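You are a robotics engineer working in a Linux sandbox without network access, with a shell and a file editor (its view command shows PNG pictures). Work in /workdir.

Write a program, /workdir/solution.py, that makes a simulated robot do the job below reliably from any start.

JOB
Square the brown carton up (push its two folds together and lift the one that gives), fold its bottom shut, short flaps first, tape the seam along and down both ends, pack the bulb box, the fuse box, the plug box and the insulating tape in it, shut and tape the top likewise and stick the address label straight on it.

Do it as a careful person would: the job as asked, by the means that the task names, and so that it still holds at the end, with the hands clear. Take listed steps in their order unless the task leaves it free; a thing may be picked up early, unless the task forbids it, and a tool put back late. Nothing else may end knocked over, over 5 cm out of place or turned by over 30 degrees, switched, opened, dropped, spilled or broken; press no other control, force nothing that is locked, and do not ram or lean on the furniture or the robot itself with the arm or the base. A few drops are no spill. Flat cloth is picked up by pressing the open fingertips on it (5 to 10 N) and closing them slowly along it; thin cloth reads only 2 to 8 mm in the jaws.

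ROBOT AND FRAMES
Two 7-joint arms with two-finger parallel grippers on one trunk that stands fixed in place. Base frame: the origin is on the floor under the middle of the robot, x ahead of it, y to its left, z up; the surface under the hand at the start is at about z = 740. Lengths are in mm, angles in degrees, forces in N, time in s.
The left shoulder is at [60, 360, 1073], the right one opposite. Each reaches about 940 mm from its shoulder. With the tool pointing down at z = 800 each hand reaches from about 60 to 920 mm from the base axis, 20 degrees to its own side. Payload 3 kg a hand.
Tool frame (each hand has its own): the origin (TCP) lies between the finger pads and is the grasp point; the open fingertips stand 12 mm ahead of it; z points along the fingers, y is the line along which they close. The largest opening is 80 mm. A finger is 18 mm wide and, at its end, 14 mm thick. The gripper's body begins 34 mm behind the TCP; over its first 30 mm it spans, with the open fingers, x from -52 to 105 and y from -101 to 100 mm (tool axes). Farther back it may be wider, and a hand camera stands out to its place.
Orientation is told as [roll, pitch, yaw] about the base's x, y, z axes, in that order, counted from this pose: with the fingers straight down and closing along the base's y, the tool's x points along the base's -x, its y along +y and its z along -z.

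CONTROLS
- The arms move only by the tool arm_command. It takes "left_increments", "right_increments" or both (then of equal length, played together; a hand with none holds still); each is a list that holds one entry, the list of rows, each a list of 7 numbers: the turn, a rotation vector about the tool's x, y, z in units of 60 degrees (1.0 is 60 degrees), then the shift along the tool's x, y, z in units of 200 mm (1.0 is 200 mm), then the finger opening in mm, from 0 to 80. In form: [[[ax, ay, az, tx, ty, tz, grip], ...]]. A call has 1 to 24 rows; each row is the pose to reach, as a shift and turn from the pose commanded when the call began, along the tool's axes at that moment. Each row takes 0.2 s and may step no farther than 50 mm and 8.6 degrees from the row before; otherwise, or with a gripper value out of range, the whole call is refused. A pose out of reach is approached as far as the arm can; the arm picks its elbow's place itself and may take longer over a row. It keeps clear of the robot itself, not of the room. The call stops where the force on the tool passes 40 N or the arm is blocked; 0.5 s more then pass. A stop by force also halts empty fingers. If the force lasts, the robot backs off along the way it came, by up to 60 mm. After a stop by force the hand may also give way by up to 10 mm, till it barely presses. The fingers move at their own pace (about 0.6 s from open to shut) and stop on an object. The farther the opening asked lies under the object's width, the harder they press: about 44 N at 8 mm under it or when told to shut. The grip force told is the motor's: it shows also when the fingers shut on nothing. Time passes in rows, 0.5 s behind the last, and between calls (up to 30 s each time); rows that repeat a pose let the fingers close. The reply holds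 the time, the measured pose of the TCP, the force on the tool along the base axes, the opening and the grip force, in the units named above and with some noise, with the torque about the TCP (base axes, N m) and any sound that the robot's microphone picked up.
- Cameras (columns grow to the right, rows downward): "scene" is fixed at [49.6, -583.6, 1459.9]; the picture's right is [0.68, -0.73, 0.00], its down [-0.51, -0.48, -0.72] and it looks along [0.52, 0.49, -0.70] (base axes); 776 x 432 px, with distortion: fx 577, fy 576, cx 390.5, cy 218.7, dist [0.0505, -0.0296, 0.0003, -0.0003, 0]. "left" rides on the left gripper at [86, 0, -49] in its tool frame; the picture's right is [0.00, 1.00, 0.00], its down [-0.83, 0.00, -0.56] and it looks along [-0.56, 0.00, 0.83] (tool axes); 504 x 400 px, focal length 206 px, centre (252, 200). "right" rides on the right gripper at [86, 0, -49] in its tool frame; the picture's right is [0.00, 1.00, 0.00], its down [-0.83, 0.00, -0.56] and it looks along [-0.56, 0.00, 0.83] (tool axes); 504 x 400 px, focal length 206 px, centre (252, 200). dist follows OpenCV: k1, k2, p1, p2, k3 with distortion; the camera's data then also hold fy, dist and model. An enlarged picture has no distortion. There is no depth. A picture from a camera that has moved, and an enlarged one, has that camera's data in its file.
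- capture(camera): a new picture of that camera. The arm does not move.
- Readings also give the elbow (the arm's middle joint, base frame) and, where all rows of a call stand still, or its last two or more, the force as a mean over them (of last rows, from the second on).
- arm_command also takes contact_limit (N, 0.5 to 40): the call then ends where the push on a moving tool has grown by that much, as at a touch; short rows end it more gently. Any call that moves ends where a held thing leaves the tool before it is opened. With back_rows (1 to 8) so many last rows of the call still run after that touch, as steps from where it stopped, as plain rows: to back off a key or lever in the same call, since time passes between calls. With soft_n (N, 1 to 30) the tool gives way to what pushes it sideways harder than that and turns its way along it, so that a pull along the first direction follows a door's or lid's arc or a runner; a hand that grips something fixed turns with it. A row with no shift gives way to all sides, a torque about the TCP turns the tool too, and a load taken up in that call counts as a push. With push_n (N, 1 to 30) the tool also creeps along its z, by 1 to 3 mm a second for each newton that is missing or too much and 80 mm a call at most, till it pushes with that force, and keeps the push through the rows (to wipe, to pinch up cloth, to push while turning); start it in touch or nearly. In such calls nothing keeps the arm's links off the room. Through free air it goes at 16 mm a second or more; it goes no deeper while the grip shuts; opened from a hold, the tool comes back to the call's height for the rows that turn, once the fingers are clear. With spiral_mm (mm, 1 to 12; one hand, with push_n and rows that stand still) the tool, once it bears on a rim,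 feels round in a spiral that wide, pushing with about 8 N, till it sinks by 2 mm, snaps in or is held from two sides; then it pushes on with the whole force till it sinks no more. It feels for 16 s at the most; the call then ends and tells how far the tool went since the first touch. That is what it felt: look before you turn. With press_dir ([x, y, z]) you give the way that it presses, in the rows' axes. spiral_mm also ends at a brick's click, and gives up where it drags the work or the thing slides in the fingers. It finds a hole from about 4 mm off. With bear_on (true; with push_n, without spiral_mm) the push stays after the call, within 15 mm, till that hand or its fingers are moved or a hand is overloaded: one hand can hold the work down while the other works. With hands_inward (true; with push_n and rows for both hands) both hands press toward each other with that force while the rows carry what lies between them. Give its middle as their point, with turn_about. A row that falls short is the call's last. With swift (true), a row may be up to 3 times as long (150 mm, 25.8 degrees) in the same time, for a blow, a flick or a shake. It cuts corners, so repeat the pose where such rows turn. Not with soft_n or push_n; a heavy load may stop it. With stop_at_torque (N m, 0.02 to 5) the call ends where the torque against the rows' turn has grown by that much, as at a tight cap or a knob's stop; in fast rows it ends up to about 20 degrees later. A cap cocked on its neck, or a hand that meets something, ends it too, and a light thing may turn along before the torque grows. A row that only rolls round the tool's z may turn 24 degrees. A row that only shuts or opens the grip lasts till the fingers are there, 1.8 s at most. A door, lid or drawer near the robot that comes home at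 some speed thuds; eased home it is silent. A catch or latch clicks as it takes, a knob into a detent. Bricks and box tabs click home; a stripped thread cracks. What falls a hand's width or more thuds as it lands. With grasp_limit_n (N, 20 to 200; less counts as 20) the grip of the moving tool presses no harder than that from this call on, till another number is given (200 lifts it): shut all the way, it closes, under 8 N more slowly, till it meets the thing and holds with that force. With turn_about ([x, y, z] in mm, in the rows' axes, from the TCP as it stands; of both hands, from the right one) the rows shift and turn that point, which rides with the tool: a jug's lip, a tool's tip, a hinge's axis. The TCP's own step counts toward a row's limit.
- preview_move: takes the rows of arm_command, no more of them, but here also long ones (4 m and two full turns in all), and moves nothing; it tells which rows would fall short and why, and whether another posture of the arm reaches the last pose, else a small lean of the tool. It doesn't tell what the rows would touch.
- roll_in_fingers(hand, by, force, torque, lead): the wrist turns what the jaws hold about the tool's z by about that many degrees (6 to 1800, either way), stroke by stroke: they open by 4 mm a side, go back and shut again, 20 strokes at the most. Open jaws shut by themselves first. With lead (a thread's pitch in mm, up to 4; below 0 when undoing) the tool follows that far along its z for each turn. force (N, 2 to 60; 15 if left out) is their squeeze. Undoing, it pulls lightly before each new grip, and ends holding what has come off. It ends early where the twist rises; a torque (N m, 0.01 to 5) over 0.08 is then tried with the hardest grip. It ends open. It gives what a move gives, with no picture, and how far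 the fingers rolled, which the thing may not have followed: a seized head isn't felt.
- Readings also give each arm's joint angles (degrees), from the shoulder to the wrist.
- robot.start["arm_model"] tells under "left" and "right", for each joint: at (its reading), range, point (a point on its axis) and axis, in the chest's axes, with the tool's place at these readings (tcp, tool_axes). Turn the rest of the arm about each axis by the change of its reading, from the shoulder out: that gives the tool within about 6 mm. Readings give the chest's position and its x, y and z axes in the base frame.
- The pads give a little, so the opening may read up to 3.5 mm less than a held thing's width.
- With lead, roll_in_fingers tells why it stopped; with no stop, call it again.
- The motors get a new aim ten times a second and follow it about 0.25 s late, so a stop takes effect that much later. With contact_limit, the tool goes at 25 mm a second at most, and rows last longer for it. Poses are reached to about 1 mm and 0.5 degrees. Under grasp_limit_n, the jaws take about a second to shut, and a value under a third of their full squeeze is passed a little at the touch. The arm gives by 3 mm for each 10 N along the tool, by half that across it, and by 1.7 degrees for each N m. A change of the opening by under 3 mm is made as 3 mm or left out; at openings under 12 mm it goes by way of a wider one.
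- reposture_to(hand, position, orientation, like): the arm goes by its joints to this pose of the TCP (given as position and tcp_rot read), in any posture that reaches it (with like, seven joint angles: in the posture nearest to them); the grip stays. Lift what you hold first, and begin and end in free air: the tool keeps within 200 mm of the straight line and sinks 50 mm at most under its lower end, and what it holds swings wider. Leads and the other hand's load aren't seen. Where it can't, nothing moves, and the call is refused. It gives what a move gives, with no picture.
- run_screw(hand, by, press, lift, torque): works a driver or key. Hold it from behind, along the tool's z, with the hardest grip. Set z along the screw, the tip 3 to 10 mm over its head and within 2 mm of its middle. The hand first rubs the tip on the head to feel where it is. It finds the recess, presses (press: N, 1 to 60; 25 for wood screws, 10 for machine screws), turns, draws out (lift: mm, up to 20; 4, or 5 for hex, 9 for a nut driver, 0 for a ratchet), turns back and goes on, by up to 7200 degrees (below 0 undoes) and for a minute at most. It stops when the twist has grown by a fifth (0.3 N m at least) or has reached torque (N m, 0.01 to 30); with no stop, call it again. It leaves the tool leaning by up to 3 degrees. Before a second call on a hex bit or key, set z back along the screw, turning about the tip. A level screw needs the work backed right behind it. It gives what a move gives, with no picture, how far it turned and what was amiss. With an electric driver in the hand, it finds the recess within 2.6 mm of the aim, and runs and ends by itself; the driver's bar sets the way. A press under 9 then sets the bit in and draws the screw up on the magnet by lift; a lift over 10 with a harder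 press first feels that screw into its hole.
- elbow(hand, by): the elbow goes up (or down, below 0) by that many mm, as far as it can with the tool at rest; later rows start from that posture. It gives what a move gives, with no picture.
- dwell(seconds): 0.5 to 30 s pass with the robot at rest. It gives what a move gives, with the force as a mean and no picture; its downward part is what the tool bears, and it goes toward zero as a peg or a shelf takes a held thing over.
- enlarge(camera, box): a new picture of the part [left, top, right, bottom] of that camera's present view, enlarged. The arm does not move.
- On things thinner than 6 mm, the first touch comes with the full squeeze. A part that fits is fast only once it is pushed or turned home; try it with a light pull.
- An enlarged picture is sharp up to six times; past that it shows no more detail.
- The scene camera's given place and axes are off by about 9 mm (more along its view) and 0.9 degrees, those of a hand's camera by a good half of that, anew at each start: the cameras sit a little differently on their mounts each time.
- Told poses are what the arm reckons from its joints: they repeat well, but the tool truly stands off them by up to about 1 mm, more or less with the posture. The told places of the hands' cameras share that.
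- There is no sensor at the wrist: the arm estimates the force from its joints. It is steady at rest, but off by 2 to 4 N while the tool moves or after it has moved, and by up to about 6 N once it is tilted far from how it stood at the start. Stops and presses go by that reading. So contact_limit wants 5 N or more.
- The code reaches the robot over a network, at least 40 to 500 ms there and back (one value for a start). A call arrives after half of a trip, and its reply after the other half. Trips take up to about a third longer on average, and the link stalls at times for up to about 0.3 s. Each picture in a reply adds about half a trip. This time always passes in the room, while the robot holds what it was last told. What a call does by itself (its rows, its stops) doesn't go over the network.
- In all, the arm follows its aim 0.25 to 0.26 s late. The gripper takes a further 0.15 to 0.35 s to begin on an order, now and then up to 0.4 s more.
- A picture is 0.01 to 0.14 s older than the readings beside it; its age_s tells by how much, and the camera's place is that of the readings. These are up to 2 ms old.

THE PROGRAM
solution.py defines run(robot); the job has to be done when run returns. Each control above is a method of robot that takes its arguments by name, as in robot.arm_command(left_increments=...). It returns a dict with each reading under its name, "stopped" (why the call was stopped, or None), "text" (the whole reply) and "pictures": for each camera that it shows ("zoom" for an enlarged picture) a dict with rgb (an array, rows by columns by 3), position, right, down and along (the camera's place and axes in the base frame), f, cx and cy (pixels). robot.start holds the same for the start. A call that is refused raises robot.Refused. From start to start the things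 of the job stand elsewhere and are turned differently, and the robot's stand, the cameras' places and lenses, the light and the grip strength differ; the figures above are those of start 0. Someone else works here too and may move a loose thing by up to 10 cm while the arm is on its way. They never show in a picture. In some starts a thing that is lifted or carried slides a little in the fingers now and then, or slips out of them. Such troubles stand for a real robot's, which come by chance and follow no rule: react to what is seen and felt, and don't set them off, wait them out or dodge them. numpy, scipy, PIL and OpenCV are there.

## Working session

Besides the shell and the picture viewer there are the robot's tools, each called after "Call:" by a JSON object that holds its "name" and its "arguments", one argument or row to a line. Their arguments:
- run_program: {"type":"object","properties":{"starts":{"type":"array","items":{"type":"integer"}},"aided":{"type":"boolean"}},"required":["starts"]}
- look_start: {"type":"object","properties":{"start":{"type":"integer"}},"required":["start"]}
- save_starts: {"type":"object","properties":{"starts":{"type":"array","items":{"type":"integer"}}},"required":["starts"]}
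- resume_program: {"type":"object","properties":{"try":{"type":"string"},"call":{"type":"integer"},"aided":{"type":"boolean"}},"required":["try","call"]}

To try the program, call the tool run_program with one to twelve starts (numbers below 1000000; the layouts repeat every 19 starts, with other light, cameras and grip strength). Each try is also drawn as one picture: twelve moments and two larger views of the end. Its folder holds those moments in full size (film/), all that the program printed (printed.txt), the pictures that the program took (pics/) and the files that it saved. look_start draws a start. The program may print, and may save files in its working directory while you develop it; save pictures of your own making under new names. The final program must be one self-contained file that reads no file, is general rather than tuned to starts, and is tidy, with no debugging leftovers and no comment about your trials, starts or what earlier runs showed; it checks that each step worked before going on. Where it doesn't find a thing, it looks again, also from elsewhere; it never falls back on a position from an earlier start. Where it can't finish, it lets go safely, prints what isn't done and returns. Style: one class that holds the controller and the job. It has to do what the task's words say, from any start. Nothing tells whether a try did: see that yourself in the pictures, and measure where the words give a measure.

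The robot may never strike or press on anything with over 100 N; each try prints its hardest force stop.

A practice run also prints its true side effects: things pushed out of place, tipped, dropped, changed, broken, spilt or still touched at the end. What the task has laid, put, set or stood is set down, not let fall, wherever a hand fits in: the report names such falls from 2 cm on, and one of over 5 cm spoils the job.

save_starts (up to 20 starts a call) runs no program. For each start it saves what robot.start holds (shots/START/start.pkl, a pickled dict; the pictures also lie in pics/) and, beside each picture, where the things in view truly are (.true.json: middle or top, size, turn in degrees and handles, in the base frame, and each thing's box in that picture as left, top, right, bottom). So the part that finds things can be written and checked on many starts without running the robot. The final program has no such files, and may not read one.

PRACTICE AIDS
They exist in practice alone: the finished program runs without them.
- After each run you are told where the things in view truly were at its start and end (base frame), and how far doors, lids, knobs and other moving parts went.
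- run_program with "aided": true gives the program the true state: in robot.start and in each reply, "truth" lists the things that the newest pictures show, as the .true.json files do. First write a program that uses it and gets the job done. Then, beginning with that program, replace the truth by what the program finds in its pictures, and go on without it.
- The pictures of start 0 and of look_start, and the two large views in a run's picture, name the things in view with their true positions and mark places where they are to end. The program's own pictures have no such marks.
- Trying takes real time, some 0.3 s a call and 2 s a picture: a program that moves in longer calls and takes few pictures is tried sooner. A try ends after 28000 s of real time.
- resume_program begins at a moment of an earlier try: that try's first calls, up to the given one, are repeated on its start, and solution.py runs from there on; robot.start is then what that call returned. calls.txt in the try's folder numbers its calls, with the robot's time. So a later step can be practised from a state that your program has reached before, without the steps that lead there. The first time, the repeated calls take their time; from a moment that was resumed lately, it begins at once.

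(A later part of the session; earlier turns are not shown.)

```bash
cd /workdir && cat src/a_head.py src/b_motion.py
```

```text
"""Erects a flat carton, packs it, tapes it and labels it, with two arms.

Lengths are in mm, angles in degrees.  A pose is (position, axes, finger opening).  A place is
(x, y, yaw) on the table.  A solid is (centre, axes, half sizes, colour, number of sides).
"""
import itertools

import cv2
import numpy as np
from scipy.spatial.transform import Rotation

TABLE = 740.0
AHEAD, LEFT, UP = np.eye(3)
ORIGIN = np.zeros(3)
FINGERS_DOWN = np.diag([-1.0, 1.0, -1.0])
HANDS = ('left', 'right')
SIDE = {'left': 1, 'right': -1}

# The hand camera in the tool frame: its place, and its right, down and along as columns.
CAMERA_AT = np.array([86.0, 0.0, -49.0])
CAMERA_AXES = np.array([[0.0, -0.8269, -0.5623], [1.0, 0.0, 0.0], [0.0, -0.5623, 0.8269]])

# Mean and spread of log(red / green) and log(blue / green).
COLOURS = {
    'kraft': (0.21, -0.40, 0.11, 0.14), 'wood': (0.60, -0.60, 0.14, 0.35),
    'white': (0.01, -0.07, 0.08, 0.08), 'slate': (-0.12, 0.10, 0.14, 0.16),
    'yellow': (0.15, -1.05, 0.12, 0.35), 'red': (0.88, -0.15, 0.35, 0.13),
    'blue': (-0.45, 0.40, 0.22, 0.18), 'green': (-0.62, -0.60, 0.30, 0.25),
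    'orange': (0.43, -0.85, 0.10, 0.25),
}

# The carton: inner half sizes, card thickness, half heights of the walls, lengths of the flaps.
HALF_LENGTH, HALF_WIDTH, CARD = 110.0, 75.0, 3.5
LONG_WALL, SHORT_WALL, LONG_FLAP, SHORT_FLAP = 50.5, 46.5, 75.0, 77.0
MIDDLE_LEVEL = {'lying': TABLE + HALF_WIDTH + CARD, 'inverted': TABLE + LONG_WALL + LONG_FLAP,
                'on end': TABLE + HALF_LENGTH + CARD, 'upright': TABLE + LONG_WALL + CARD / 2}

# Size and colour of what is packed.
GOODS = {
    'bulb box': ((85, 40, 40), 'yellow'), 'fuse box': ((66, 42, 24), 'red'),
    'plug box': ((60, 52, 40), 'blue'), 'insulating tape': ((54, 54, 19), 'green'),
}
# Where each goes in the carton: how far left of its middle, on what, and how long it may lie across.
SLOTS = {'bulb box': (-29, None, 85), 'fuse box': (-32, 'bulb box', 66),
         'plug box': (45, None, 54), 'insulating tape': (42, 'plug box', 54)}
LABEL_LEVEL = TABLE + 75

# The tape gun, in the frame of a hand that comes square on its handle: its roller, and spheres (x, y, z, radius)
# that fill it.  Its seat is how it lies in the jaws: shifted along x and z, and pitched.  It is taken at the
# pitch to which its weight would turn it.
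GUN_SEAT = np.array([22.8, -7.0, 17.3])
ROLLER, ROLLER_RADIUS = np.array([-194.2, -36.5, 0.0]), 12.0
GUN_SPHERES = np.array([(-91, 27, 0, 56), (-160, -15, 0, 28), (-188, -32, 0, 20), (45, 0, 0, 18), (88, 0, 0, 18)])

# A comfortable posture, the spread of the postures that are tried, and where an idle hand waits.
EASY_POSTURE = np.array([0.0, -10, 0, 125, 0, 65, -20])
POSTURE_SPREAD = np.array([45.0, 30, 45, 15, 85, 30, 70])
PARKED = {hand: (np.array([330.0, 560 * SIDE[hand], 1130]), FINGERS_DOWN, 80) for hand in HANDS}
ARM, UPPER_ARM, FOREARM, WRIST_AND_HAND = np.s_[:11, :6, 6:12, 11:]
NO_LOAD = np.zeros((0, 4))
NO_GO = 100


def vec(*values):
    return np.array(values, float)


def unit(v):
    return v / np.linalg.norm(v)


def sin(deg):
    return np.sin(np.radians(deg))


def cos(deg):
    return np.cos(np.radians(deg))


def wrap(deg, period=360):
    return (deg + period / 2) % period - period / 2


def heading(deg):
    return vec(cos(deg), sin(deg), 0)


def about(axis, deg):
    return Rotation.from_rotvec(np.radians(deg) * np.asarray(axis, float)).as_matrix()


def yawed(deg):
    return np.array([[cos(deg), -sin(deg), 0], [sin(deg), cos(deg), 0], [0, 0, 1]])


def axes_from(z, y):
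    return np.column_stack([np.cross(y, z), y, z])


def roll_pitch_yaw(turn):
    yaw = np.degrees(np.arctan2(turn[1, 0], turn[0, 0]))
    rest = yawed(-yaw) @ turn
    return np.r_[np.degrees(np.arctan2((-rest[1, 2], -rest[2, 0]), (rest[1, 1], rest[0, 0]))), yaw]


def angle_between(first, second):
    return np.degrees(np.arccos(np.clip((np.sum(first * second) - 1) / 2, -1, 1)))


def solid(centre, half, axes=np.eye(3), colour=None, sides=4):
    return vec(*centre), axes, vec(*half), colour, sides


def moved(solids, origin, axes):
    return [(origin + axes @ c, axes @ a, *rest) for c, a, *rest in solids]


def placed(solids, place):
    return moved(solids, vec(place[0], place[1], TABLE), yawed(place[2]))


def stacked(solids):
    return (np.array([s[i] for s in solids]) for i in range(3))


def carton_shape(stance, skew=0.0, flaps=(0, 0, 0, 0)):
    """The carton's panels over the origin.  The flaps (long, short, long, short) are the upper
    ones, as angles from open toward shut.  Its length runs along x unless it stands on end."""
    width = HALF_WIDTH * vec(sin(skew), cos(skew), 0)
    length = vec(HALF_LENGTH, 0, 0)
    corners = [-length - width, length - width, length + width, width - length]
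    lower = 90 if stance in ('on end', 'upright') else 0
    panels = []
    for i in range(4):
        start, end = corners[i], corners[(i + 1) % 4]
        along, half = unit(end - start), np.linalg.norm(end - start) / 2
        inward = np.cross(UP, along)
        middle = (start + end) / 2 - inward * CARD / 2
        hinge, flap = (SHORT_WALL, SHORT_FLAP) if i % 2 else (LONG_WALL, LONG_FLAP)
        panels.append(solid(middle, (half, CARD / 2, hinge), axes_from(UP, inward), 'kraft'))
        for way, angle in ((1, flaps[i]), (-1, lower)):
            tip = way * UP * cos(angle) + inward * sin(angle)
            panels.append(solid(middle + way * hinge * UP + tip * flap / 2, (half - 2, CARD / 2, flap / 2),
                                axes_from(tip, np.cross(tip, along)), 'kraft'))
    if stance == 'lying':
        return moved(panels, UP * (width[1] + CARD), about(AHEAD, 90))
    return moved(panels, UP * (MIDDLE_LEVEL[stance] - TABLE), about(LEFT, -90 if stance == 'on end' else 0))


def goods_shape(name, size):
    return [solid(UP * size[2] / 2, vec(*size) / 2, colour=GOODS[name][1], sides=24 if 'tape' in name else 4)]


def gun_shape():
    """The tape gun on its side, from the spot where its handle is gripped: handle, roll, hub, nose."""
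    return [solid((-33, 0, 29), (64, 9, 15), colour='red'),
            solid((90, 24.5, 27.5), (53, 53, 25), colour='orange', sides=24),
            solid((90, 24.5, 52.8), (38, 38, 0.2), colour='red', sides=24),
            solid((175, -22, 29), (34, 24, 29))]


def held_gun_shape(seat):
    """The tape gun in the tool frame."""
    axes = about(LEFT, seat[2]) @ FINGERS_DOWN
    return moved(gun_shape(), vec(seat[0], 0, seat[1]) - 29 * axes[:, 2], axes)


def label_shape():
    """The label, its length along x, and the feeder under it."""
    return [solid((0, 0, LABEL_LEVEL - TABLE), (57, 38, 0.2), colour='white'),
            solid((26, 0, 37), (59, 60, 37))]


def leaflet_shape():
    """The standing leaflet, from the middle of its foot; it leans toward x."""
    lean = about(LEFT, 28.5)
    return [solid(lean @ vec(1, 0, 151), (1, 210.5, 151), lean, 'white')]


def prism(sides):
    """Corners, and normals of the side faces, of a prism of half size one."""
    turns = np.arange(sides) * 360 / sides
    radius = 2 ** 0.5 if sides == 4 else 1
    corners = radius * np.column_stack([cos(turns - 180 / sides), sin(turns - 180 / sides)])
    return corners, np.column_stack([cos(turns), sin(turns)])


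def ray_depths(eye, points, solids):
    """Where the ray to each point enters each solid, as a share of the way; inf where it misses."""
    centres, axes, halves = stacked(solids)
    halves = halves * np.array([[1, 1, 1] if s[4] == 4 else [0.85, 0.85, 1] for s in solids])
    origin = np.einsum('sji,sj->si', axes, eye - centres)
    way = np.einsum('sji,nj->nsi', axes, points - eye) + 1e-9
    one, two = (-halves - origin) / way, (halves - origin) / way
    enter, leave = np.minimum(one, two).max(-1), np.maximum(one, two).min(-1)
    return np.where((enter < leave) & (leave > 0), enter, np.inf)


def gaps(points, solids):
    """Distance of each point from the nearest solid."""
    least = np.full(points.shape[:-1], np.inf)
    for centre, axes, half, _, sides in solids:
        local = (points - centre) @ axes
        out = np.abs(local) - half
        if sides > 4:
            out = np.stack([np.hypot(local[..., 0], local[..., 1]) - half[0], out[..., 2]], -1)
        outside = np.maximum(out, 0)
        least = np.minimum(least, np.sqrt((outside * outside).sum(-1)) + np.minimum(out.max(-1), 0))
    return least


def corners_of(solids):
    signs = np.array(list(itertools.product((-1, 1), repeat=3)))
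    return np.vstack([centre + signs * half @ axes.T for centre, axes, half, _, _ in solids])


def hand_spheres(opening):
    """Spheres (x, y, z, radius) that fill the hand, its camera and its wrist, in the tool frame."""
    spheres = [(-42, 0, -62, 22), (92, 0, -66, 21), (55, 0, -82, 10), (0, 0, -130, 48), (0, 0, -185, 52),
               (0, 0, -240, 52)]
    spheres += [(0, y, z, 21) for y in np.linspace(-84, 84, 7) for z in (-55, -82)]
    for k in (-1, 1):
        spheres += [(0, k * (opening / 2 + 5), 3, 10), (0, k * (opening / 2 + 14), -22, 12),
                    (0, k * 92, -46, 15), (0, k * 70, -130, 26)]
    return np.array(spheres)


def hand_points(opening):
    """Points on the edges of the hand's body, its block, its camera and its fingers, in the tool frame."""
    boxes = [((-20, -104, -100), (20, 104, -34)), ((-55, -17, -80), (-31, 17, -44)), ((74, -14, -82), (111, 14, -49)),
             ((-44, -30, -200), (44, 30, -110))]
    for k in (-1, 1):
        boxes += [((-9, k * opening / 2, -8), (9, k * (opening / 2 + 13), 12)),
                  ((-10, k * opening / 2, -34), (10, k * (opening / 2 + 24), -22))]
    return np.array([point for low, high in boxes for point in itertools.product(
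        *(np.linspace(a, b, int(abs(b - a) / 25) + 2) for a, b in zip(low, high)))])


def penalty(value, good, bad):
    """Nothing while a value is on the good side, 10 at the bad mark, and very much beyond that."""
    share = np.maximum((good - value) / (good - bad), 0)
    return 10 * np.minimum(share, 3) ** 2 + 100 * (share > 1)


def rows_between(start, leg, step, turn):
    """Steps of the hands from their poses through those of a leg, all hands in time."""
    paths = {hand: leg[hand] for hand in HANDS if hand in leg}
    rows, last = {hand: [] for hand in paths}, dict(start)
    for i in range(max(len(path) for path in paths.values())):
        goals = {hand: path[min(i, len(path) - 1)] for hand, path in paths.items()}
        count = int(max(max(np.linalg.norm(goal[0] - last[hand][0]) / step,
                            angle_between(goal[1], last[hand][1]) / turn) for hand, goal in goals.items()) + 0.999)
        for hand, (position, axes, opening) in goals.items():
            swing = Rotation.from_matrix(last[hand][1].T @ axes).as_rotvec()
            rows[hand] += [(last[hand][0] + share * (position - last[hand][0]),
                            last[hand][1] @ Rotation.from_rotvec(share * swing).as_matrix(), opening)
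                           for share in np.linspace(0, 1, max(count, 1) + 1)[1:]]
        last.update(goals)
    return rows


def at_place(legs, place):
    """Legs that were laid out round the origin, for a place."""
    shift, axes = vec(place[0], place[1], 0), yawed(place[2])
    return [{key: [(shift + axes @ p, axes @ a, o) for p, a, o in value] if key in HANDS else value
             for key, value in leg.items()} for leg in legs]


def touching(point, axes, spot, opening):
    """The pose that brings a spot of the tool frame to a point."""
    return point - axes @ spot, axes, opening


def shifted(pose, shift, opening=None):
    return pose[0] + shift, pose[1], pose[2] if opening is None else opening


def leaning(hand, lean):
    """Fingers down and closing along y, with the hand leaning out to its own side."""
    return about(AHEAD, -SIDE[hand] * lean) @ FINGERS_DOWN


def both(pose_of, rows, **pace):
    """A leg in which both hands go through pose_of(hand, *row)."""
    return dict({hand: [pose_of(hand, *row) for row in rows] for hand in HANDS}, **pace)


class Packer:
    """The controller of both arms and their cameras, and the job."""

    def __init__(self, robot):
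        self.robot = robot
        self.now = robot.start
        self.rng = np.random.default_rng(1)
        self.chains = {hand: self.chain_of(robot.start, hand) for hand in HANDS}
        self.aim = {hand: (*self.pose(hand), min(self.opening(hand), 80)) for hand in HANDS}
        self.loads = {hand: NO_LOAD for hand in HANDS}
        self.mounts = {hand: np.zeros(6) for hand in HANDS}
        self.lens = {hand: {key: robot.start['pictures'][hand][key] for key in ('f', 'cx', 'cy')} for hand in HANDS}
        self.things = {}
        self.places = {}
        self.sizes = {name: size for name, (size, _) in GOODS.items()}
        self.desk = None
        self.stance, self.skew, self.flaps = 'lying', 88.0, np.zeros(4)

    # ------------------------------------------------------------------ moving

    def pose(self, hand):
        turn = Rotation.from_euler('xyz', self.now[hand + '_tcp_rot'], degrees=True)
        return vec(*self.now[hand + '_position']), turn.as_matrix() @ FINGERS_DOWN

    def angles(self, hand):
        return vec(*self.now[hand + '_joint angles'])

    def opening(self, hand):
        return self.now[hand + '_gripper_width']

    def move(self, step=30, turn=7, hold=0, wait=0, options=None, **paths):
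        """Runs one leg: the hands through their poses, then rows at rest.  False if it was cut short."""
        rows = {hand: path + path[-1:] * hold for hand, path in rows_between(self.aim, paths, step, turn).items()}
        for first in range(0, max(len(path) for path in rows.values()), 24):
            arguments = dict(options or {})
            for hand, path in rows.items():
                origin, frame, _ = self.aim[hand]
                arguments[hand + '_increments'] = [[
                    [*(np.degrees(Rotation.from_matrix(frame.T @ axes).as_rotvec()) / 60).tolist(),
                     *((position - origin) @ frame / 200).tolist(), float(opening)]
                    for position, axes, opening in path[first:first + 24]]]
            self.now = self.robot.arm_command(**arguments)
            cut = self.now['stopped'] or 'out of reach' in self.now['text']
            for hand, path in rows.items():
                last = path[first:first + 24][-1]
                self.aim[hand] = (*self.pose(hand), last[2]) if cut else last
            if cut:
                return False
        if wait:
            self.now = self.robot.dwell(seconds=wait)
        return True

    def play(self, legs):
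        """Runs the legs.  If the last of several is out of reach, each hand goes as far as it can."""
        for leg in legs:
            if self.move(**leg):
                continue
            if self.now['stopped'] or leg is legs[0] or leg is not legs[-1]:
                raise RuntimeError('a move was stopped: ' + (self.now['stopped'] or 'out of reach'))
            for hand in leg.keys() & HANDS:
< truncated lines 348-351 >
...sition, axes = pose[:2] if pose else (part[0] for part in self.forward(hand, angles[None])[:2])
        turn = roll_pitch_yaw(axes @ FINGERS_DOWN)
        self.now = self.robot.reposture_to(hand=hand, position=position.tolist(), orientation=turn.tolist(),
                                           like=angles.tolist())
        if self.now['stopped']:
            self.aim[hand] = (*self.pose(hand), self.aim[hand][2])
            raise RuntimeError('a move was stopped: ' + self.now['stopped'])
        self.aim[hand] = (position, axes, self.aim[hand][2])

    def stage(self, legs, rated=None, but=('carton',)):
        """Brings the hands to the first poses of the legs, in postures from which they can run them
        (or the rated legs), clear of all things but the named ones.  An idle hand is parked."""
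        postures = {}
        if legs:
            (cost,), (postures,) = self.rate(rated or legs, [ORIGIN], 150, True, but)
            if cost >= NO_GO:
                raise RuntimeError('no posture of the arms fits')
        firsts = {hand: next((leg[hand][0] for leg in legs if hand in leg), PARKED[hand]) for hand in HANDS}
        goals = {hand: postures[hand] if hand in postures else self.parked(hand) for hand in HANDS}
        for attempt in range(4):
            try:
                for hand, route in self.routes(goals, attempt):
                    for angles in route:
                        last = np.allclose(angles, goals[hand])
                        if np.abs(angles - self.angles(hand)).max() > 4 or (last and hand in postures):
                            self.reposture(hand, angles, firsts[hand] if last else None)
                return
            except self.robot.Refused:
                continue
        raise RuntimeError('no free way for the arms')

    def routes(self, goals, caution):
        """Routes for both arms, one after the other; with caution, by way of a parked arm and of detours."""
        start = {hand: self.angles(hand) for hand in HANDS}

        def gap(hand, angles, other):
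            return self.gap_between(self.arm_spheres(hand, angles), self.arm_spheres(HANDS[hand == 'left'], other))

        needed = min(60, gap('left', goals['left'], goals['right']) - 5)
        plans = [[(first, start[first], goals[first], start[second]), (second, start[second], goals[second], goals[first])]
                 for first, second in (HANDS, HANDS[::-1]) if not caution]
        for first, second in (HANDS, HANDS[::-1])[::-1 if caution % 2 else 1]:
            aside = self.parked(first)
            plans.append([(first, start[first], aside, start[second]), (second, start[second], goals[second], aside),
                          (first, aside, goals[first], goals[second])])
        for plan in plans:
            if all(gap(hand, goal, other) > needed for hand, _, goal, other in plan):
                routes = [(move[0], self.route(*move, caution > 1)) for move in plan]
                if all(route for _, route in routes):
                    return routes
        raise RuntimeError('no free way for the arms')

    def perform(self, legs, but=('carton',)):
        self.stage(legs, None, but)
        self.play(legs)

    # ------------------------------------------------------------------ planning

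    @staticmethod
    def chain_of(start, hand):
        model, chest, origin = start['arm_model'][hand], np.array(start['chest axes']), vec(*start['chest position'])
        axes = np.array([unit(axis @ chest) for axis in np.array(model['axis'])])
        crosses = np.array([np.cross(np.eye(3), axis) for axis in axes])
        return {'at': vec(*model['at']), 'axes': axes, 'points': origin + np.array(model['point']) @ chest,
                'crosses': crosses, 'squares': crosses @ crosses, 'range': np.array(model['range']).T,
                'tcp': origin + vec(*model['tcp']) @ chest, 'tool': (np.array(model['tool_axes']) @ chest).T}

    def forward(self, hand, angles):
        """For many postures: the tool's position and axes, and each joint's axis and a point on it."""
        chain = self.chains[hand]
        change = (angles - chain['at'])[..., None, None]
        turns = np.eye(3) + sin(change) * chain['crosses'] + (1 - cos(change)) * chain['squares']
        turn, shift = np.tile(np.eye(3), (len(angles), 1, 1)), 0
        axes, points = [], []
        for i in range(7):
            axes.append(turn @ chain['axes'][i])
            points.append(turn @ chain['points'][i] + shift)
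            turn = turn @ turns[:, i]
            shift = points[-1] - turn @ chain['points'][i]
        return turn @ chain['tcp'] + shift, turn @ chain['tool'], np.stack(axes, 1), np.stack(points, 1)

    def toward(self, hand, angles, positions, frames):
        """One least-change step of many postures toward their poses, and how far off they were."""
        tcp, tool, axes, points = self.forward(hand, angles)
        turn = frames @ tool.transpose(0, 2, 1)
        swing = (turn[:, [2, 0, 1], [1, 2, 0]] - turn[:, [1, 2, 0], [2, 0, 1]]) / 2
        size = np.linalg.norm(swing, axis=1, keepdims=True) + 1e-9
        swing *= np.arctan2(size, (np.trace(turn, axis1=1, axis2=2)[:, None] - 1) / 2) / size
        error = np.hstack([(positions - tcp) / 300, swing])
        slopes = np.concatenate([np.cross(axes, tcp[:, None] - points) / 300, axes], 2)
        change = (slopes @ np.linalg.solve(slopes.transpose(0, 2, 1) @ slopes + 1e-4 * np.eye(6), error[..., None]))
        change = np.degrees(change[..., 0])
        change /= np.maximum(np.abs(change).max(1, keepdims=True) / 30, 1)
        return angles + change, 300 * np.linalg.norm(error, axis=1)

    def arm_spheres(self, hand, angles):
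        """Centres and radii of spheres that fill the arm from its base out, the hand and its load."""
        tcp, tool, axes, joints = self.forward(hand, angles.reshape(-1, 7))
        shoulder, bend, elbow, wrist = (joints[:, i] for i in (0, 2, 3, 5))
        links = [shoulder - 240 * UP, shoulder - 120 * UP, shoulder - 76 * axes[:, 1], shoulder + 76 * axes[:, 1],
                 (shoulder + bend) / 2, bend, elbow - 50 * axes[:, 3], elbow + 50 * axes[:, 3]]
        links += [wrist + share * (elbow - wrist) for share in (0.65, 0.3, 0)]
        links += [wrist + 0.15 * (elbow - wrist) + 75 * axes[:, 5]]
        spheres = np.vstack([hand_spheres(60), self.loads[hand]])
        centres = np.concatenate([np.stack(links, 1), tcp[:, None] + spheres[:, :3] @ tool.transpose(0, 2, 1)], 1)
        radii = np.r_[72, 72, 72, 72, 70, 70, 60, 60, 60, 58, 64, 50, spheres[:, 3]]
        return centres.reshape(angles.shape[:-1] + (-1, 3)), radii

    @staticmethod
    def part_of(spheres, part):
        return spheres[0][..., part, :], spheres[1][part]

    def own_gap(self, spheres):
        return self.gap_between(self.part_of(spheres, UPPER_ARM), self.part_of(spheres, WRIST_AND_HAND))

    @staticmethod
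    def gap_between(one, other):
        """Least gap between two sets of spheres, each (centres, radii)."""
        squares = ((one[0] ** 2).sum(-1)[..., None] + (other[0] ** 2).sum(-1)[..., None, :]
                   - 2 * one[0] @ np.swapaxes(other[0], -1, -2))
        return (np.sqrt(np.maximum(squares, 0)) - one[1][:, None] - other[1]).min((-1, -2))

    def obstacles(self, *but):
        return [part for name, solids in self.things.items() if name not in but for part in solids]

    def postures_for(self, hand, positions, frames, tries, but):
        """Postures from which the arm follows each of many paths.  Gives for each its path's number,
        its cost, and the joint angles on the way."""
        low, high = self.chains[hand]['range']
        seeds = EASY_POSTURE + POSTURE_SPREAD * np.random.default_rng(2).normal(size=(tries, 7))
        seeds[:2] = self.angles(hand), EASY_POSTURE
        owners = np.repeat(np.arange(positions.shape[1]), tries)
        angles = np.tile(seeds, (positions.shape[1], 1))
        for _ in range(16):
            angles, off = self.toward(hand, np.clip(angles, low + 8, high - 8), positions[0, owners], frames[0, owners])
        found = np.flatnonzero(off < 2)
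        found = found[np.unique(np.column_stack([owners, angles // 12])[found], axis=0, return_index=True)[1]]
        owners, way, worst = owners[found], [angles[found]], np.zeros(len(found))
        for position, frame in zip(positions[1:], frames[1:]):
            angles, _ = self.toward(hand, way[-1], position[owners], frame[owners])
            angles, off = self.toward(hand, angles, position[owners], frame[owners])
            way.append(angles)
            worst = np.maximum(worst, off)
        way = np.array(way)
        costs = (penalty(np.minimum(way - low - vec(0, 0, 0, 12, 0, 0, 0), high - way).min((0, 2)), 18, 2)
                 + penalty(np.abs(np.diff(way, axis=0, prepend=way[:1])).max((0, 2)), 20, 40) + NO_GO * (worst > 20)
                 + 0.3 * (((way - EASY_POSTURE) / POSTURE_SPREAD) ** 2).mean(0).sum(1))
        fit = costs < NO_GO
        owners, costs, way = owners[fit], costs[fit], way[:, fit]
        if len(owners):
            spheres = self.arm_spheres(hand, way[::2])
            centres, radii = self.part_of(spheres, FOREARM)
            room = np.minimum(gaps(centres, self.obstacles(*but)), centres[..., 2] - TABLE) - radii
            costs += penalty(room.min((0, 2)), 45, 5) + penalty(self.own_gap(spheres).min(0), 55, 12)
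        return owners, costs, way

    def rate(self, legs, places, tries=16, from_here=False, but=('carton',)):
        """What it costs to run the legs at each of the places, and the best postures to begin from."""
        rows = {hand: [next(leg[hand][0] for leg in legs if hand in leg)]
                for hand in HANDS if any(hand in leg for leg in legs)}
        for leg in legs:
            start = {hand: path[-1] for hand, path in rows.items()}
            steps = rows_between(start, {hand: leg.get(hand, [start[hand]]) for hand in rows}, 15, 4)
            count = len(next(iter(steps.values())))
            for i in range(count):
                apart = max(max(np.linalg.norm(steps[hand][i][0] - path[-1][0]) / 45,
                                angle_between(steps[hand][i][1], path[-1][1]) / 10) for hand, path in rows.items())
                if apart > (1 if i < count - 1 else 0.2):
                    for hand, path in rows.items():
                        path.append(steps[hand][i])
        turns = np.array([yawed(place[2]) for place in places])
        costs, paths = np.zeros(len(places)), {}
        for hand, path in rows.items():
            positions = np.array([turns @ pose[0] for pose in path]) + np.asarray(places) * (1, 1, 0)
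            paths[hand] = positions, np.array([turns @ pose[1] for pose in path])
            room = np.inf
            for position, frame, pose in zip(*paths[hand], path):
                spheres = np.vstack([hand_spheres(pose[2]), self.loads[hand]])
                centres = position[:, None] + spheres[:, :3] @ frame.transpose(0, 2, 1)
                room = np.minimum(room, (gaps(centres, self.obstacles(*but)) - spheres[:, 3]).min(1))
            costs += penalty(room, 25, 1)
        if len(rows) == 2:
            spheres = hand_spheres(80)
            left, right = (np.array([p + spheres[:, :3] @ a.T for p, a, _ in rows[hand]]) for hand in HANDS)
            costs += penalty(self.gap_between((left, spheres[:, 3]), (right, spheres[:, 3])).min(), 20, 0)
        clear = np.flatnonzero(costs < NO_GO)
        best = [None] * len(places)
        if not len(clear):
            return costs, best
        choices = {hand: self.postures_for(hand, p[:, clear], f[:, clear], tries, but) for hand, (p, f) in paths.items()}
        for number, index in enumerate(clear):
            options = {}
            for hand, (owners, cost, way) in choices.items():
                mine = np.flatnonzero(owners == number)
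                cost = cost[mine] + from_here * 0.01 * np.abs(way[0, mine] - self.angles(hand)).max(1)
                order = cost.argsort()[:12 if from_here else 4]
                options[hand] = cost[order], way[:, mine[order]]
            if min(len(cost) for cost, _ in options.values()) == 0:
                costs[index] += 3 * NO_GO
                continue
            total = next(iter(options.values()))[0]
            if len(options) == 2:
                left = self.arm_spheres('left', options['left'][1][::2, :, None])
                right = self.arm_spheres('right', options['right'][1][::2, None])
                gap = np.minimum(self.gap_between(self.part_of(left, ARM), right),
                                 self.gap_between(left, self.part_of(right, ARM))).min(0)
                total = options['left'][0][:, None] + options['right'][0] + penalty(gap, 90, 35)
            picks = np.unravel_index(total.argmin(), total.shape)
            costs[index] += total.min()
            best[index] = {hand: options[hand][1][0, pick] for hand, pick in zip(options, picks)}
        return costs, best

    def parked(self, hand):
        angles = EASY_POSTURE[None]
        for _ in range(12):
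            angles, _ = self.toward(hand, angles, PARKED[hand][0][None], PARKED[hand][1][None])
        return angles[0]

    def route(self, hand, start, goal, other, detour):
        """Postures, a short way apart, that lead to the goal clear of everything; None if there are none."""
        other = self.arm_spheres(HANDS[hand == 'left'], other)
        low, high = self.chains[hand]['range']

        def room(angles):
            spheres = self.arm_spheres(hand, angles)
            centres, radii = self.part_of(spheres, np.s_[FOREARM.start:])
            free = np.minimum(gaps(centres, self.obstacles()), centres[..., 2] - TABLE - 20) - radii
            return np.stack([free.min(-1), self.own_gap(spheres) - 15, self.gap_between(spheres, other) - 25], -1)

        needed = np.minimum(room(np.array([start, goal])).min(0) - 3, 35)
        vias = ((start + goal) / 2)[None]
        for spread in (0, 15, 30, 45)[detour:]:
            if spread:
                middles = np.where(self.rng.random((120, 1)) < 0.7, (start + goal) / 2, self.parked(hand))
                vias = np.clip(middles + spread * self.rng.normal(size=(120, 7)), low + 12, high - 12)
            shares = np.linspace(0, 1, 14)[:, None, None]
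            ways = np.concatenate([start + shares * (vias - start), vias + shares * (goal - vias)])
            lengths = np.linalg.norm(vias - start, axis=1) + np.linalg.norm(goal - vias, axis=1)
            lengths[(room(ways) < needed).any((0, 2))] = np.inf
            if np.isfinite(lengths.min()):
                stops = [start, vias[lengths.argmin()], goal] if spread else [start, goal]
                stride = 25 if len(self.loads[hand]) else 45
                return [angles for one, two in zip(stops, stops[1:])
                        for angles in np.linspace(one, two, int(np.abs(two - one).max() / stride) + 2)[1:]]
        return None
```

```bash
cd /workdir && sed -n 52,66p src/b_motion.py; sed -n 1,360p src/d_job.py
```

```text
        for leg in legs:
            if self.move(**leg):
                continue
            if self.now['stopped'] or leg is legs[0] or leg is not legs[-1]:
                raise RuntimeError('a move was stopped: ' + (self.now['stopped'] or 'out of reach'))
            for hand in leg.keys() & HANDS:
                self.move(**{hand: leg[hand]}) or self.move(**{hand: [shifted(self.aim[hand], 80 * UP)]})

    def reposture(self, hand, angles, pose=None):
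        position, axes = pose[:2] if pose else (part[0] for part in self.forward(hand, angles[None])[:2])
        turn = roll_pitch_yaw(axes @ FINGERS_DOWN)
        self.now = self.robot.reposture_to(hand=hand, position=position.tolist(), orientation=turn.tolist(),
                                           like=angles.tolist())
        if self.now['stopped']:
            self.aim[hand] = (*self.pose(hand), self.aim[hand][2])
    # ------------------------------------------------------------------ where to work

    def frame_of(self, across):
        """The carton's place, with the yaw of the way ahead: along its length, or across it."""
        x, y, yaw = self.places['carton']
        return vec(x, y, wrap(yaw + 90 * across, 180))

    def station(self, outline, depth, works, arriving=None, gap=(25, 4), turns=(-10, 0, 10, 20, 30)):
        """The best place for the carton.  There its outline is clear of other things, it has so much depth of
        desk on the robot's side, and the arms can do the works: legs laid out round the origin, or functions
        that rate places.  The function arriving rates the way to one place."""
        here = self.places['carton']
        xs = np.arange(self.desk + depth - 10, self.places['leaflet'][0] - 80, 15)
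        ys = self.places['leaflet'][1] + np.arange(-240, 241, 24)
        places = np.array([*itertools.product(xs, ys, turns), self.frame_of(True), self.frame_of(False)])
        points = np.array([outline @ yawed(place[2]).T for place in places]) + places[:, None] * (1, 1, 0)
        costs = (penalty(gaps(points + (TABLE + 12) * UP, self.obstacles('carton')).min(1), *gap)
                 + penalty(places[:, 0] - self.desk - depth, 15, -15) + NO_GO * (np.abs(places[:, 2]) > 55)
                 + 0.01 * np.linalg.norm(places[:, :2] - here[:2], axis=1) + 0.02 * np.abs(places[:, 2]))
        for work in works:
            fit = costs < min(NO_GO, costs.min() + 40)
            costs[~fit] += NO_GO
            if fit.any():
                costs[fit] += work(places[fit]) if callable(work) else self.rate(work, places[fit])[0]
        least, best = NO_GO, None
        for index in costs.argsort()[:60]:
            if costs[index] > least - 4:
                break
            cost = costs[index] + (arriving(places[index]) if arriving else 0)
            if cost < least:
                least, best = cost, places[index]
        self.cost = least
        if best is None:
            raise RuntimeError('no room on the desk')
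        return best

    def cost_of(self, legs, but=('carton',)):
        return self.rate(legs, [ORIGIN], 40, but=but)[0][0]

    @staticmethod
    def circle(radius):
        return np.array([radius * heading(turn) for turn in range(0, 360, 15)] + [ORIGIN])

    @staticmethod
    def rectangle(ahead, aside):
        shares = np.linspace(-1, 1, 11)
        return np.array([(ahead * a, aside * b, 0) for a in shares for b in shares])

    # ------------------------------------------------------------------ squaring

    @staticmethod
    def fold_pose(hand, opened, lift, lean, force, slide):
        """The fingers' sides on one fold of the lying carton.  Its walls are opened by an angle, its long
        lower wall is lifted by another, and the corner that it stands on has slid so far to the right."""
        corner = vec(0, -35 - slide, TABLE + 3.2)
        folds = {'left': corner + 2 * HALF_LENGTH * vec(0, cos(lift), sin(lift)),
                 'right': corner + 2 * HALF_WIDTH * vec(0, -cos(opened - lift), sin(opened - lift))}
        axes = leaning(hand, lean[hand == 'right']) @ yawed(90 * SIDE[hand])
        squeeze = SIDE[hand] * unit(folds['right'] - folds['left']) * force / 2.75
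        spot = vec(-8.7 - 3.3 * min(1, 1.3 * sin(min(opened, 90))), 0, 9.5 if hand == 'left' else 5)
        return touching(folds[hand] + squeeze, axes, spot, 40)

    def squaring(self):
        """Push the two folds together and lift the one that gives, past square, for the card springs back."""
        def over(hand, height):
            return shifted(self.fold_pose(hand, 2, 0, (0, 0), -14, 0), height * UP)

        def away(hand, aside, height):
            return shifted(self.fold_pose(hand, 90, 11, (38, 0), -4, 145), vec(0, SIDE[hand] * aside, height))

        def arc(rows, step, wait=0):
            return both(self.fold_pose, rows, step=step, turn=4, wait=wait)

        return [both(over, [(140,), (16,)], step=25), both(over, [(0,)], step=4, hold=1),
                both(self.fold_pose, [(2, 0, (0, 0), 31, 0)], step=3),
                arc([(4, 0, (0, 0), 31, 0), (7, 0, (0, 0), 28, 0), (10, 0, (0, 0), 22, 0), (15, 1, (0, 0), 14, 0),
                     (20, 2, (0, 0), 8, 0)], 4),
                arc([(30, 5, (3, 0), 5, 10), (50, 12, (10, 0), 2, 40), (70, 22, (18, 0), 2, 70),
                     (90, 32, (26, 0), 1, 100), (110, 38, (35, 0), 1, 120), (120, 40, (40, 0), 1, 130),
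                     (133, 47, (47, 7), 1, 130)], 8, 20),
                arc([(120, 40, (40, 0), 1, 130), (100, 28, (40, 0), 0, 140), (90, 20, (38, 0), 0, 145)], 8),
                arc([(90, 11, (38, 0), 0, 145)], 5),
                both(away, [(0, 0), (16, 3)], step=4), both(away, [(30, 60), (45, 170)], step=20)]

    def dragging(self, start, end):
        """Slide the flat carton under the fingertips of both hands."""
        across = heading(90 - (start[2] + end[2]) / 2)
        flat = placed(self.shape_of('carton'), (0, 0, -90))

        def press(hand, place, height, apart, nearer):
            spot = np.clip(SIDE[hand] * apart * across + nearer * np.cross(UP, across), (-100, -160, 0), (100, 160, 0))
            spot += TABLE * UP
            top = 50 - 50 * ray_depths(spot + 50 * UP, spot + vec(20, 0, 0) * [[-1], [0], [1]], flat).min()
            return touching(place * (1, 1, 0) + yawed(place[2]) @ spot + (top + height) * UP,
                            yawed(-90 * SIDE[hand]) @ FINGERS_DOWN @ about(LEFT, 4), vec(0, 0, 12.5), 12)

        def legs(*spread):
            return [both(press, [(start, 130, *spread), (start, 15, *spread)]),
                    both(press, [(start, -3.5, *spread)], step=4, hold=1),
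                    both(press, [(place, -3.5, *spread) for place in np.linspace(start, end, 7)], step=12),
                    both(press, [(end, 15, *spread)], step=6), both(press, [(end, 130, *spread)])]

        return min((legs(apart, nearer) for apart in (140, 115) for nearer in (0, 55)), key=self.cost_of)

    def room_to_slide(self, starts, ends):
        """The flat carton's least gap from other things and from the desk's edge, on straight ways."""
        places = np.linspace(*np.broadcast_arrays(starts, ends), 10)
        x, y, _ = self.rectangle(126, 187).T
        c, s = cos(places[..., 2:]), sin(places[..., 2:])
        points = np.stack([places[..., :1] + c * x - s * y, places[..., 1:2] + s * x + c * y, TABLE + 6 + 0 * c * x], -1)
        return np.minimum(gaps(points, self.obstacles('carton')).min(-1), places[..., 0] - self.desk - 50).min(0)

    def next_slide(self, here, goal):
        """Where to slide the flat carton first on a free way to the goal; None if there is no such way."""
        needed = min(self.room_to_slide(here, here) - 2, 6)
        if self.room_to_slide(here, goal) < needed:
            vias = (here + goal) / 2 + np.random.default_rng(3).normal(size=(400, 3)) * (45, 60, 25)
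            vias = vias[self.room_to_slide(here, vias) > needed]
            rooms = self.room_to_slide(vias, goal)
            if not (rooms > needed).any():
                return None
            goal = vias[(np.minimum(rooms, 20) - 0.02 * np.abs(vias - goal).sum(1) - NO_GO * (rooms < needed)).argmax()]
        return here + (goal - here) / np.ceil(abs(goal[2] - here[2]) / 50 + 1e-6)

    def square_up(self):
        works = [self.squaring(), at_place(self.standing_up(ORIGIN, ORIGIN)[:2], (0, -70, 0))]
        for _ in range(8):
            here = vec(*self.places['carton'][:2], wrap(self.places['carton'][2] + 90))

            def sliding(place):
                if np.abs(place - here).max() < 1:
                    return 0
                end = self.next_slide(here, place)
                return NO_GO if end is None else 8 + 5 * (np.abs(end - place).max() > 1)

            goal = self.station(self.rectangle(126, 187), 85, works, sliding, (8, -8))
            if np.abs(goal - here).max() < 1:
                break
            end = self.next_slide(here, goal)
            self.perform(self.dragging(here, end))
            self.see_carton(place=end - (0, 0, 90))
        else:
            raise RuntimeError('the flat carton does not slide')
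        self.perform(at_place(self.squaring(), here))
        self.see_carton('lying', here + yawed(here[2]) @ vec(0, -70, 0) - (0, 0, 90), 0)
        if abs(self.skew) > 12:
            raise RuntimeError('the carton did not stay square')

    # ------------------------------------------------------------------ turning the carton

    @staticmethod
    def pad_pose(hand, place, level, half, lean, tilt, offset):
        """The edge of the outer finger's pad on a side wall; the offset from the middle tilts with the hand."""
        turn = yawed(place[2]) @ about(LEFT, tilt)
        point = vec(place[0], place[1], level) + turn @ (offset + SIDE[hand] * half * LEFT)
        return touching(point, turn @ leaning(hand, lean), vec(0, SIDE[hand] * 40, 12), 80)

    def standing_up(self, start, end):
        """Take the lying carton by its end walls and stand it on its far flaps."""
        low, high = MIDDLE_LEVEL['lying'], MIDDLE_LEVEL['inverted']
        grip = HALF_LENGTH - 0.5

        def pads(hand, place, level, half, tilt):
            return self.pad_pose(hand, place, level, half, 40, tilt, about(LEFT, 15) @ UP * 47)

        swing = [(start + share * (end - start), TABLE + (low - TABLE) * cos(90 * share)
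                  + (high - TABLE) * sin(90 * share) + (22 if share < 1 else 10), grip, 90 * share - 15)
                 for share in np.linspace(0, 1, 10)]
        return [both(pads, [(start, low + 100, 130, -15), (start, low, 130, -15)]),
                both(pads, [(start, low, grip, -15)], step=4, hold=2), both(pads, swing, step=20, turn=5),
                both(pads, [(end, high, grip, 75)], step=4, hold=1), both(pads, [(end, high, 126, 75)], step=5),
                both(pads, [(end, high + 150, 135, 75), (end, high + 170, 145, 55)])]

    def stand_up(self):
        start = self.frame_of(True)
        end = self.station(self.circle(140), 85, [self.short_folding('inverted'), self.standing_up(ORIGIN, ORIGIN)[3:]],
                           lambda place: self.cost_of(self.standing_up(start, place)))
        self.perform(self.standing_up(start, end))
        self.see_carton('inverted', end - (0, 0, 90), 0, (0, 0, 0, 0))

    def tipping(self, start, end, second):
        """Take the carton by its long walls and tip it a quarter turn toward the robot."""
        before, after = (MIDDLE_LEVEL[stance] for stance in (('inverted', 'on end'), ('on end', 'upright'))[second])
        contact, grip, lift, rise = (((0, 0, 34), 73.5, 10, 0), ((25, 0, 95.5), 70, 15, 45))[second]

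        def pads(hand, place, level, half, tilt):
            return self.pad_pose(hand, place, level, half, 55, tilt, about(LEFT, -55) @ contact)

        ahead = heading(end[2])
        swing = [(start + share * (end + 25 * second * ahead - start), TABLE + (before - TABLE) * cos(90 * share)
                  + (after - TABLE) * sin(90 * share) + lift + rise * share + 3.5 * second * share, grip, 55 - 90 * share)
                 for share in np.linspace(0, 1, 13)]
        return [both(pads, [(start, before + 90, 105, 55), (start, before, 97, 55)]),
                both(pads, [(start, before, grip, 55)], step=4, hold=2), both(pads, swing, step=20, turn=5),
                both(pads, [(end + 5 * second * ahead, after + 10 + 18 * second, grip, -35),
                            (end, after + 3.5 * second, grip, -35)], step=5, hold=1),
                both(pads, [(end, after + 3.5 * second, 94, -35)], step=5),
                both(pads, [(end - 25 * ahead, after + 35, 115, -35), (end + 20 * ahead, after + 130 + 60 * second, 145, -5)])]

    def turn_over(self):
        """Two quarter turns bring the taped bottom down."""
        start = self.frame_of(False)
        end = self.station(self.rectangle(150, 85), 70,
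                           [self.tipping(ORIGIN, ORIGIN, 0)[3:], self.tipping(ORIGIN, ORIGIN, 1)[:3]],
                           lambda place: self.cost_of(self.tipping(start, place, 0)))
        self.perform(self.tipping(start, end, 0))
        self.see_carton('on end', end + (0, 0, 180), 0, (0, 0, 0, 0))
        start = self.frame_of(False)
        end = self.station(self.circle(140), 110,
                           [self.tipping(ORIGIN, ORIGIN, 1)[3:], self.spreading(), self.packing_costs],
                           lambda place: self.cost_of(self.tipping(start, place, 1)))
        self.perform(self.tipping(start, end, 1))
        self.see_carton('upright', end, 0, (0, 0, 0, 0))

    def carrying(self, hand, side, flip, end):
        """Pinch one upright long flap and carry the carton along the desk to a place."""
        start = self.places['carton']
        spot = vec(0, side * (HALF_WIDTH + CARD / 2 - 55 * sin(self.flaps[1 + side])),
                   MIDDLE_LEVEL[self.stance] + LONG_WALL + 55)

        def pinch(share, height, opening):
            place = start + share * (end - start)
            return (vec(place[0], place[1], height) + yawed(place[2]) @ spot,
                    yawed(place[2] + flip) @ FINGERS_DOWN, opening)

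        return [{hand: [pinch(0, 80, 40), pinch(0, 0, 40)], 'step': 20}, {hand: [pinch(0, 0, 0)], 'hold': 4},
                {hand: [pinch(share, 2, 0) for share in np.linspace(0, 1, 11)] + [pinch(1, 0, 0)], 'step': 12, 'turn': 4},
                {hand: [pinch(1, 0, 40)], 'hold': 3}, {hand: [pinch(1, 80, 40)], 'step': 25}]

    def carry_to(self, frame, across):
        """Turns the carton and sets it at a station, with its length along the way ahead or across it."""
        yaw = self.places['carton'][2]
        turn = wrap(frame[2] + 90 * across - yaw, 180)
        ends = [vec(*frame[:2], yaw + change) for change in (turn, turn - 180 * np.sign(turn))]
        plans = [(self.carrying(hand, side, flip, end), end)
                 for hand, side, flip, end in itertools.product(HANDS, (-1, 1), (0, 180), ends) if abs(end[2] - yaw) < 135]
        legs, end = min(plans, key=lambda plan: self.rate(plan[0], [ORIGIN], 30)[0][0] + 0.02 * abs(plan[1][2] - yaw))
        self.perform(legs)
        self.see_carton(place=end)

    # ------------------------------------------------------------------ flaps

    @staticmethod
    def flap_pose(hand, stance, long, angle, radius, lean, gap=0, hook=False):
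        """The inner fingertip on the flap at the hand's side: on its outside, or hooked behind it."""
        k = SIDE[hand]
        hinge = vec(0, k * ((HALF_WIDTH if long else HALF_LENGTH) + CARD / 2),
                    MIDDLE_LEVEL[stance] + (LONG_WALL if long else SHORT_WALL))
        tip, outside = vec(0, -k * sin(angle), cos(angle)), vec(0, k * cos(angle), sin(angle))
        edge = 52 if angle + lean < 90 and not hook else 40
        return touching(hinge + radius * tip + outside * (CARD / 2 + gap) * (-1 if hook else 1),
                        leaning(hand, lean), vec(0, -k * edge, 12), 80)

    def short_folding(self, stance):
        """Both short flaps, pressed well past level and held there, so that they spring back to level."""
        def tips(hand, *row):
            return self.flap_pose(hand, stance, False, *row)

        return [both(tips, [(0, 140, 30, 25), (0, 50, 30, 18)], step=25),
                both(tips, [(angle, 50, 30 - angle / 6) for angle in range(0, 91, 10)], step=8),
                both(tips, [(angle, 48 - (angle - 90) * 0.15, 15) for angle in range(100, 151, 10)], step=12, wait=15),
                both(tips, [(angle, 45, 15) for angle in range(140, 64, -15)], step=12),
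                both(tips, [(50, 50, 20), (10, 150, 30)], step=25)]

    def long_folding(self, stance):
        def tips(hand, *row):
            return self.flap_pose(hand, stance, True, *row)

        return [both(tips, [(0, 150, 42, 25), (0, 52, 42, 18)]),
                both(tips, [(angle, 52 - angle / 9, 42) for angle in range(0, 91, 10)], step=8, wait=12),
                both(tips, [(75, 45, 42), (60, 48, 42), (45, 50, 42, 5), (20, 150, 42, 20)], step=15)]

    def spreading(self):
        """Bend the long flaps outward, to make room for the hand."""
        def hooks(hand, *row):
            return self.flap_pose(hand, 'upright', True, *row, hook=True)

        return [both(hooks, [(0, 150, 22, 12), (0, 56, 22, 12)], step=25),
                both(hooks, [(-angle, 56, 22 - angle / 8) for angle in range(10, 91, 10)], step=8, wait=12),
                both(hooks, [(-60, 56, 11), (-35, 56, 11, 5), (-15, 150, 11)], step=15)]

    def raising(self):
        """Bring the long flaps back upright."""
        def tips(hand, *row):
            return self.flap_pose(hand, 'upright', True, *row)

        return [both(tips, [(-35, 170, 35, 20), (-50, 100, 35, 20), (-50, 62, 35, 14)], step=20),
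                both(tips, [(angle, 60, 35) for angle in (-40, -30, -20, -10, 0, 10, 17)], step=8, hold=10),
                both(tips, [(-10, 60, 35, 5), (-15, 150, 35, 10)], step=15)]

    def fold_shut(self):
        """Short flaps first, then the long ones, at the place where the seam will be taped."""
        if self.stance == 'upright':
            self.carry_to(self.station(self.circle(140), 85, [self.short_folding('upright')]), True)
        for _ in range(3):
            self.perform(at_place(self.short_folding(self.stance), self.frame_of(True)))
            self.see_carton(flaps=(self.flaps[0], 90, self.flaps[2], 90))
            if min(self.flaps[1::2]) > 83:
                break
        else:
            raise RuntimeError('the short flaps do not stay down')
        self.hold_gun(GUN_SEAT)
        later = self.tipping(ORIGIN, ORIGIN, 0)[:2] if self.stance == 'inverted' else self.label_laying('left', 1)

        def rest(places):
            self.loads['right'] = NO_LOAD
            return self.rate(self.long_folding(self.stance), places)[0] + self.rate(later, places, 30)[0]

        self.carry_to(self.station(self.circle(140), 112, [self.taping(), rest], turns=(10, 20, 30, 40, 50)), False)
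        self.perform(at_place(self.long_folding(self.stance), self.frame_of(False)))
        self.see_carton(flaps=(51, 90, 51, 90))
        if min(self.flaps[::2]) < 35:
            raise RuntimeError('the long flaps do not fold')

    # ------------------------------------------------------------------ taping

    def top(self):
        return MIDDLE_LEVEL[self.stance] + LONG_WALL + CARD / 2

    def wielding(self, pose):
        """The hand's pose that gives the held gun a pose."""
        return touching(pose[0], pose[1] @ about(LEFT, -self.seat[2]), vec(self.seat[0], 0, self.seat[1]), pose[2])

    def hold_gun(self, seat):
        self.seat = seat
        self.loads['right'] = np.column_stack([GUN_SPHERES[:, :3] @ about(LEFT, -seat[2]) + (seat[0], 0, seat[1]),
                                               GUN_SPHERES[:, 3]])

    def rolling(self, x, z, tilt, pry=0):
        """The pose that has the roller so far beyond and above the middle of the carton's top.  With pry the
        hand turns on against the grip, which then presses the roller to a wall like a spring."""
        along, aside = vec(-sin(tilt), 0, -cos(tilt)), vec(cos(tilt), 0, -sin(tilt))
        position, axes, opening = self.wielding(
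            touching(vec(x, 0, self.top() + z), axes_from(np.cross(-along, aside), aside), ROLLER, 0))
        return position, axes @ yawed(pry), opening

    def holding_down(self, x, z, azimuth):
        """One fingertip on each long flap, with the hand leaning toward an azimuth."""
        axes = yawed(azimuth) @ about(LEFT, 28) @ yawed(180) @ FINGERS_DOWN
        return touching(vec(x, 0, self.top() + z), axes, vec(9, 0, 12), 80)

    def taping_up(self, pry):
        """The roller goes up the far end and over the edge, while the left hand holds the flaps down."""
        gun, holder, wall = self.rolling, self.holding_down, HALF_LENGTH + CARD + ROLLER_RADIUS
        return [{'left': [holder(-50, 100, 126)], 'right': [gun(140, 110, -6)]},
                {'left': [holder(-50, 40, 126)]}, {'left': [holder(-50, -4, 126)], 'step': 8, 'hold': 2},
                {'right': [gun(140, 40, -6), gun(136, -44, -6)], 'step': 15},
                {'right': [gun(wall, -44, -6), gun(wall, -44, -6, pry)], 'step': 4, 'turn': 2, 'hold': 3},
                {'right': [gun(wall, -7, -6, pry)], 'step': 3, 'hold': 2},
                {'right': [gun(wall, -7, -6), gun(wall + 5, -7, -6)], 'step': 4, 'turn': 3},
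                {'right': [gun(wall + 5, 24, -8), gun(96, 24, -11)], 'step': 8, 'hold': 1}]

    def taping_on(self, level, pry):
        """The roller goes along the seam and down the near end, then away till the tape parts.  The left
        hand steps over it and holds the carton behind it."""
        gun, holder, wall = self.rolling, self.holding_down, -HALF_LENGTH - CARD - ROLLER_RADIUS
        return [{'right': [gun(96, level, -11), gun(50, level, -11)], 'step': 5, 'hold': 2},
                {'left': [holder(-50, 20, 126)], 'step': 6},
                {'left': [shifted(holder(0, 60, 100), 150 * LEFT)]},
                {'right': [gun(-104, level, -11)], 'step': 7, 'hold': 2},
```

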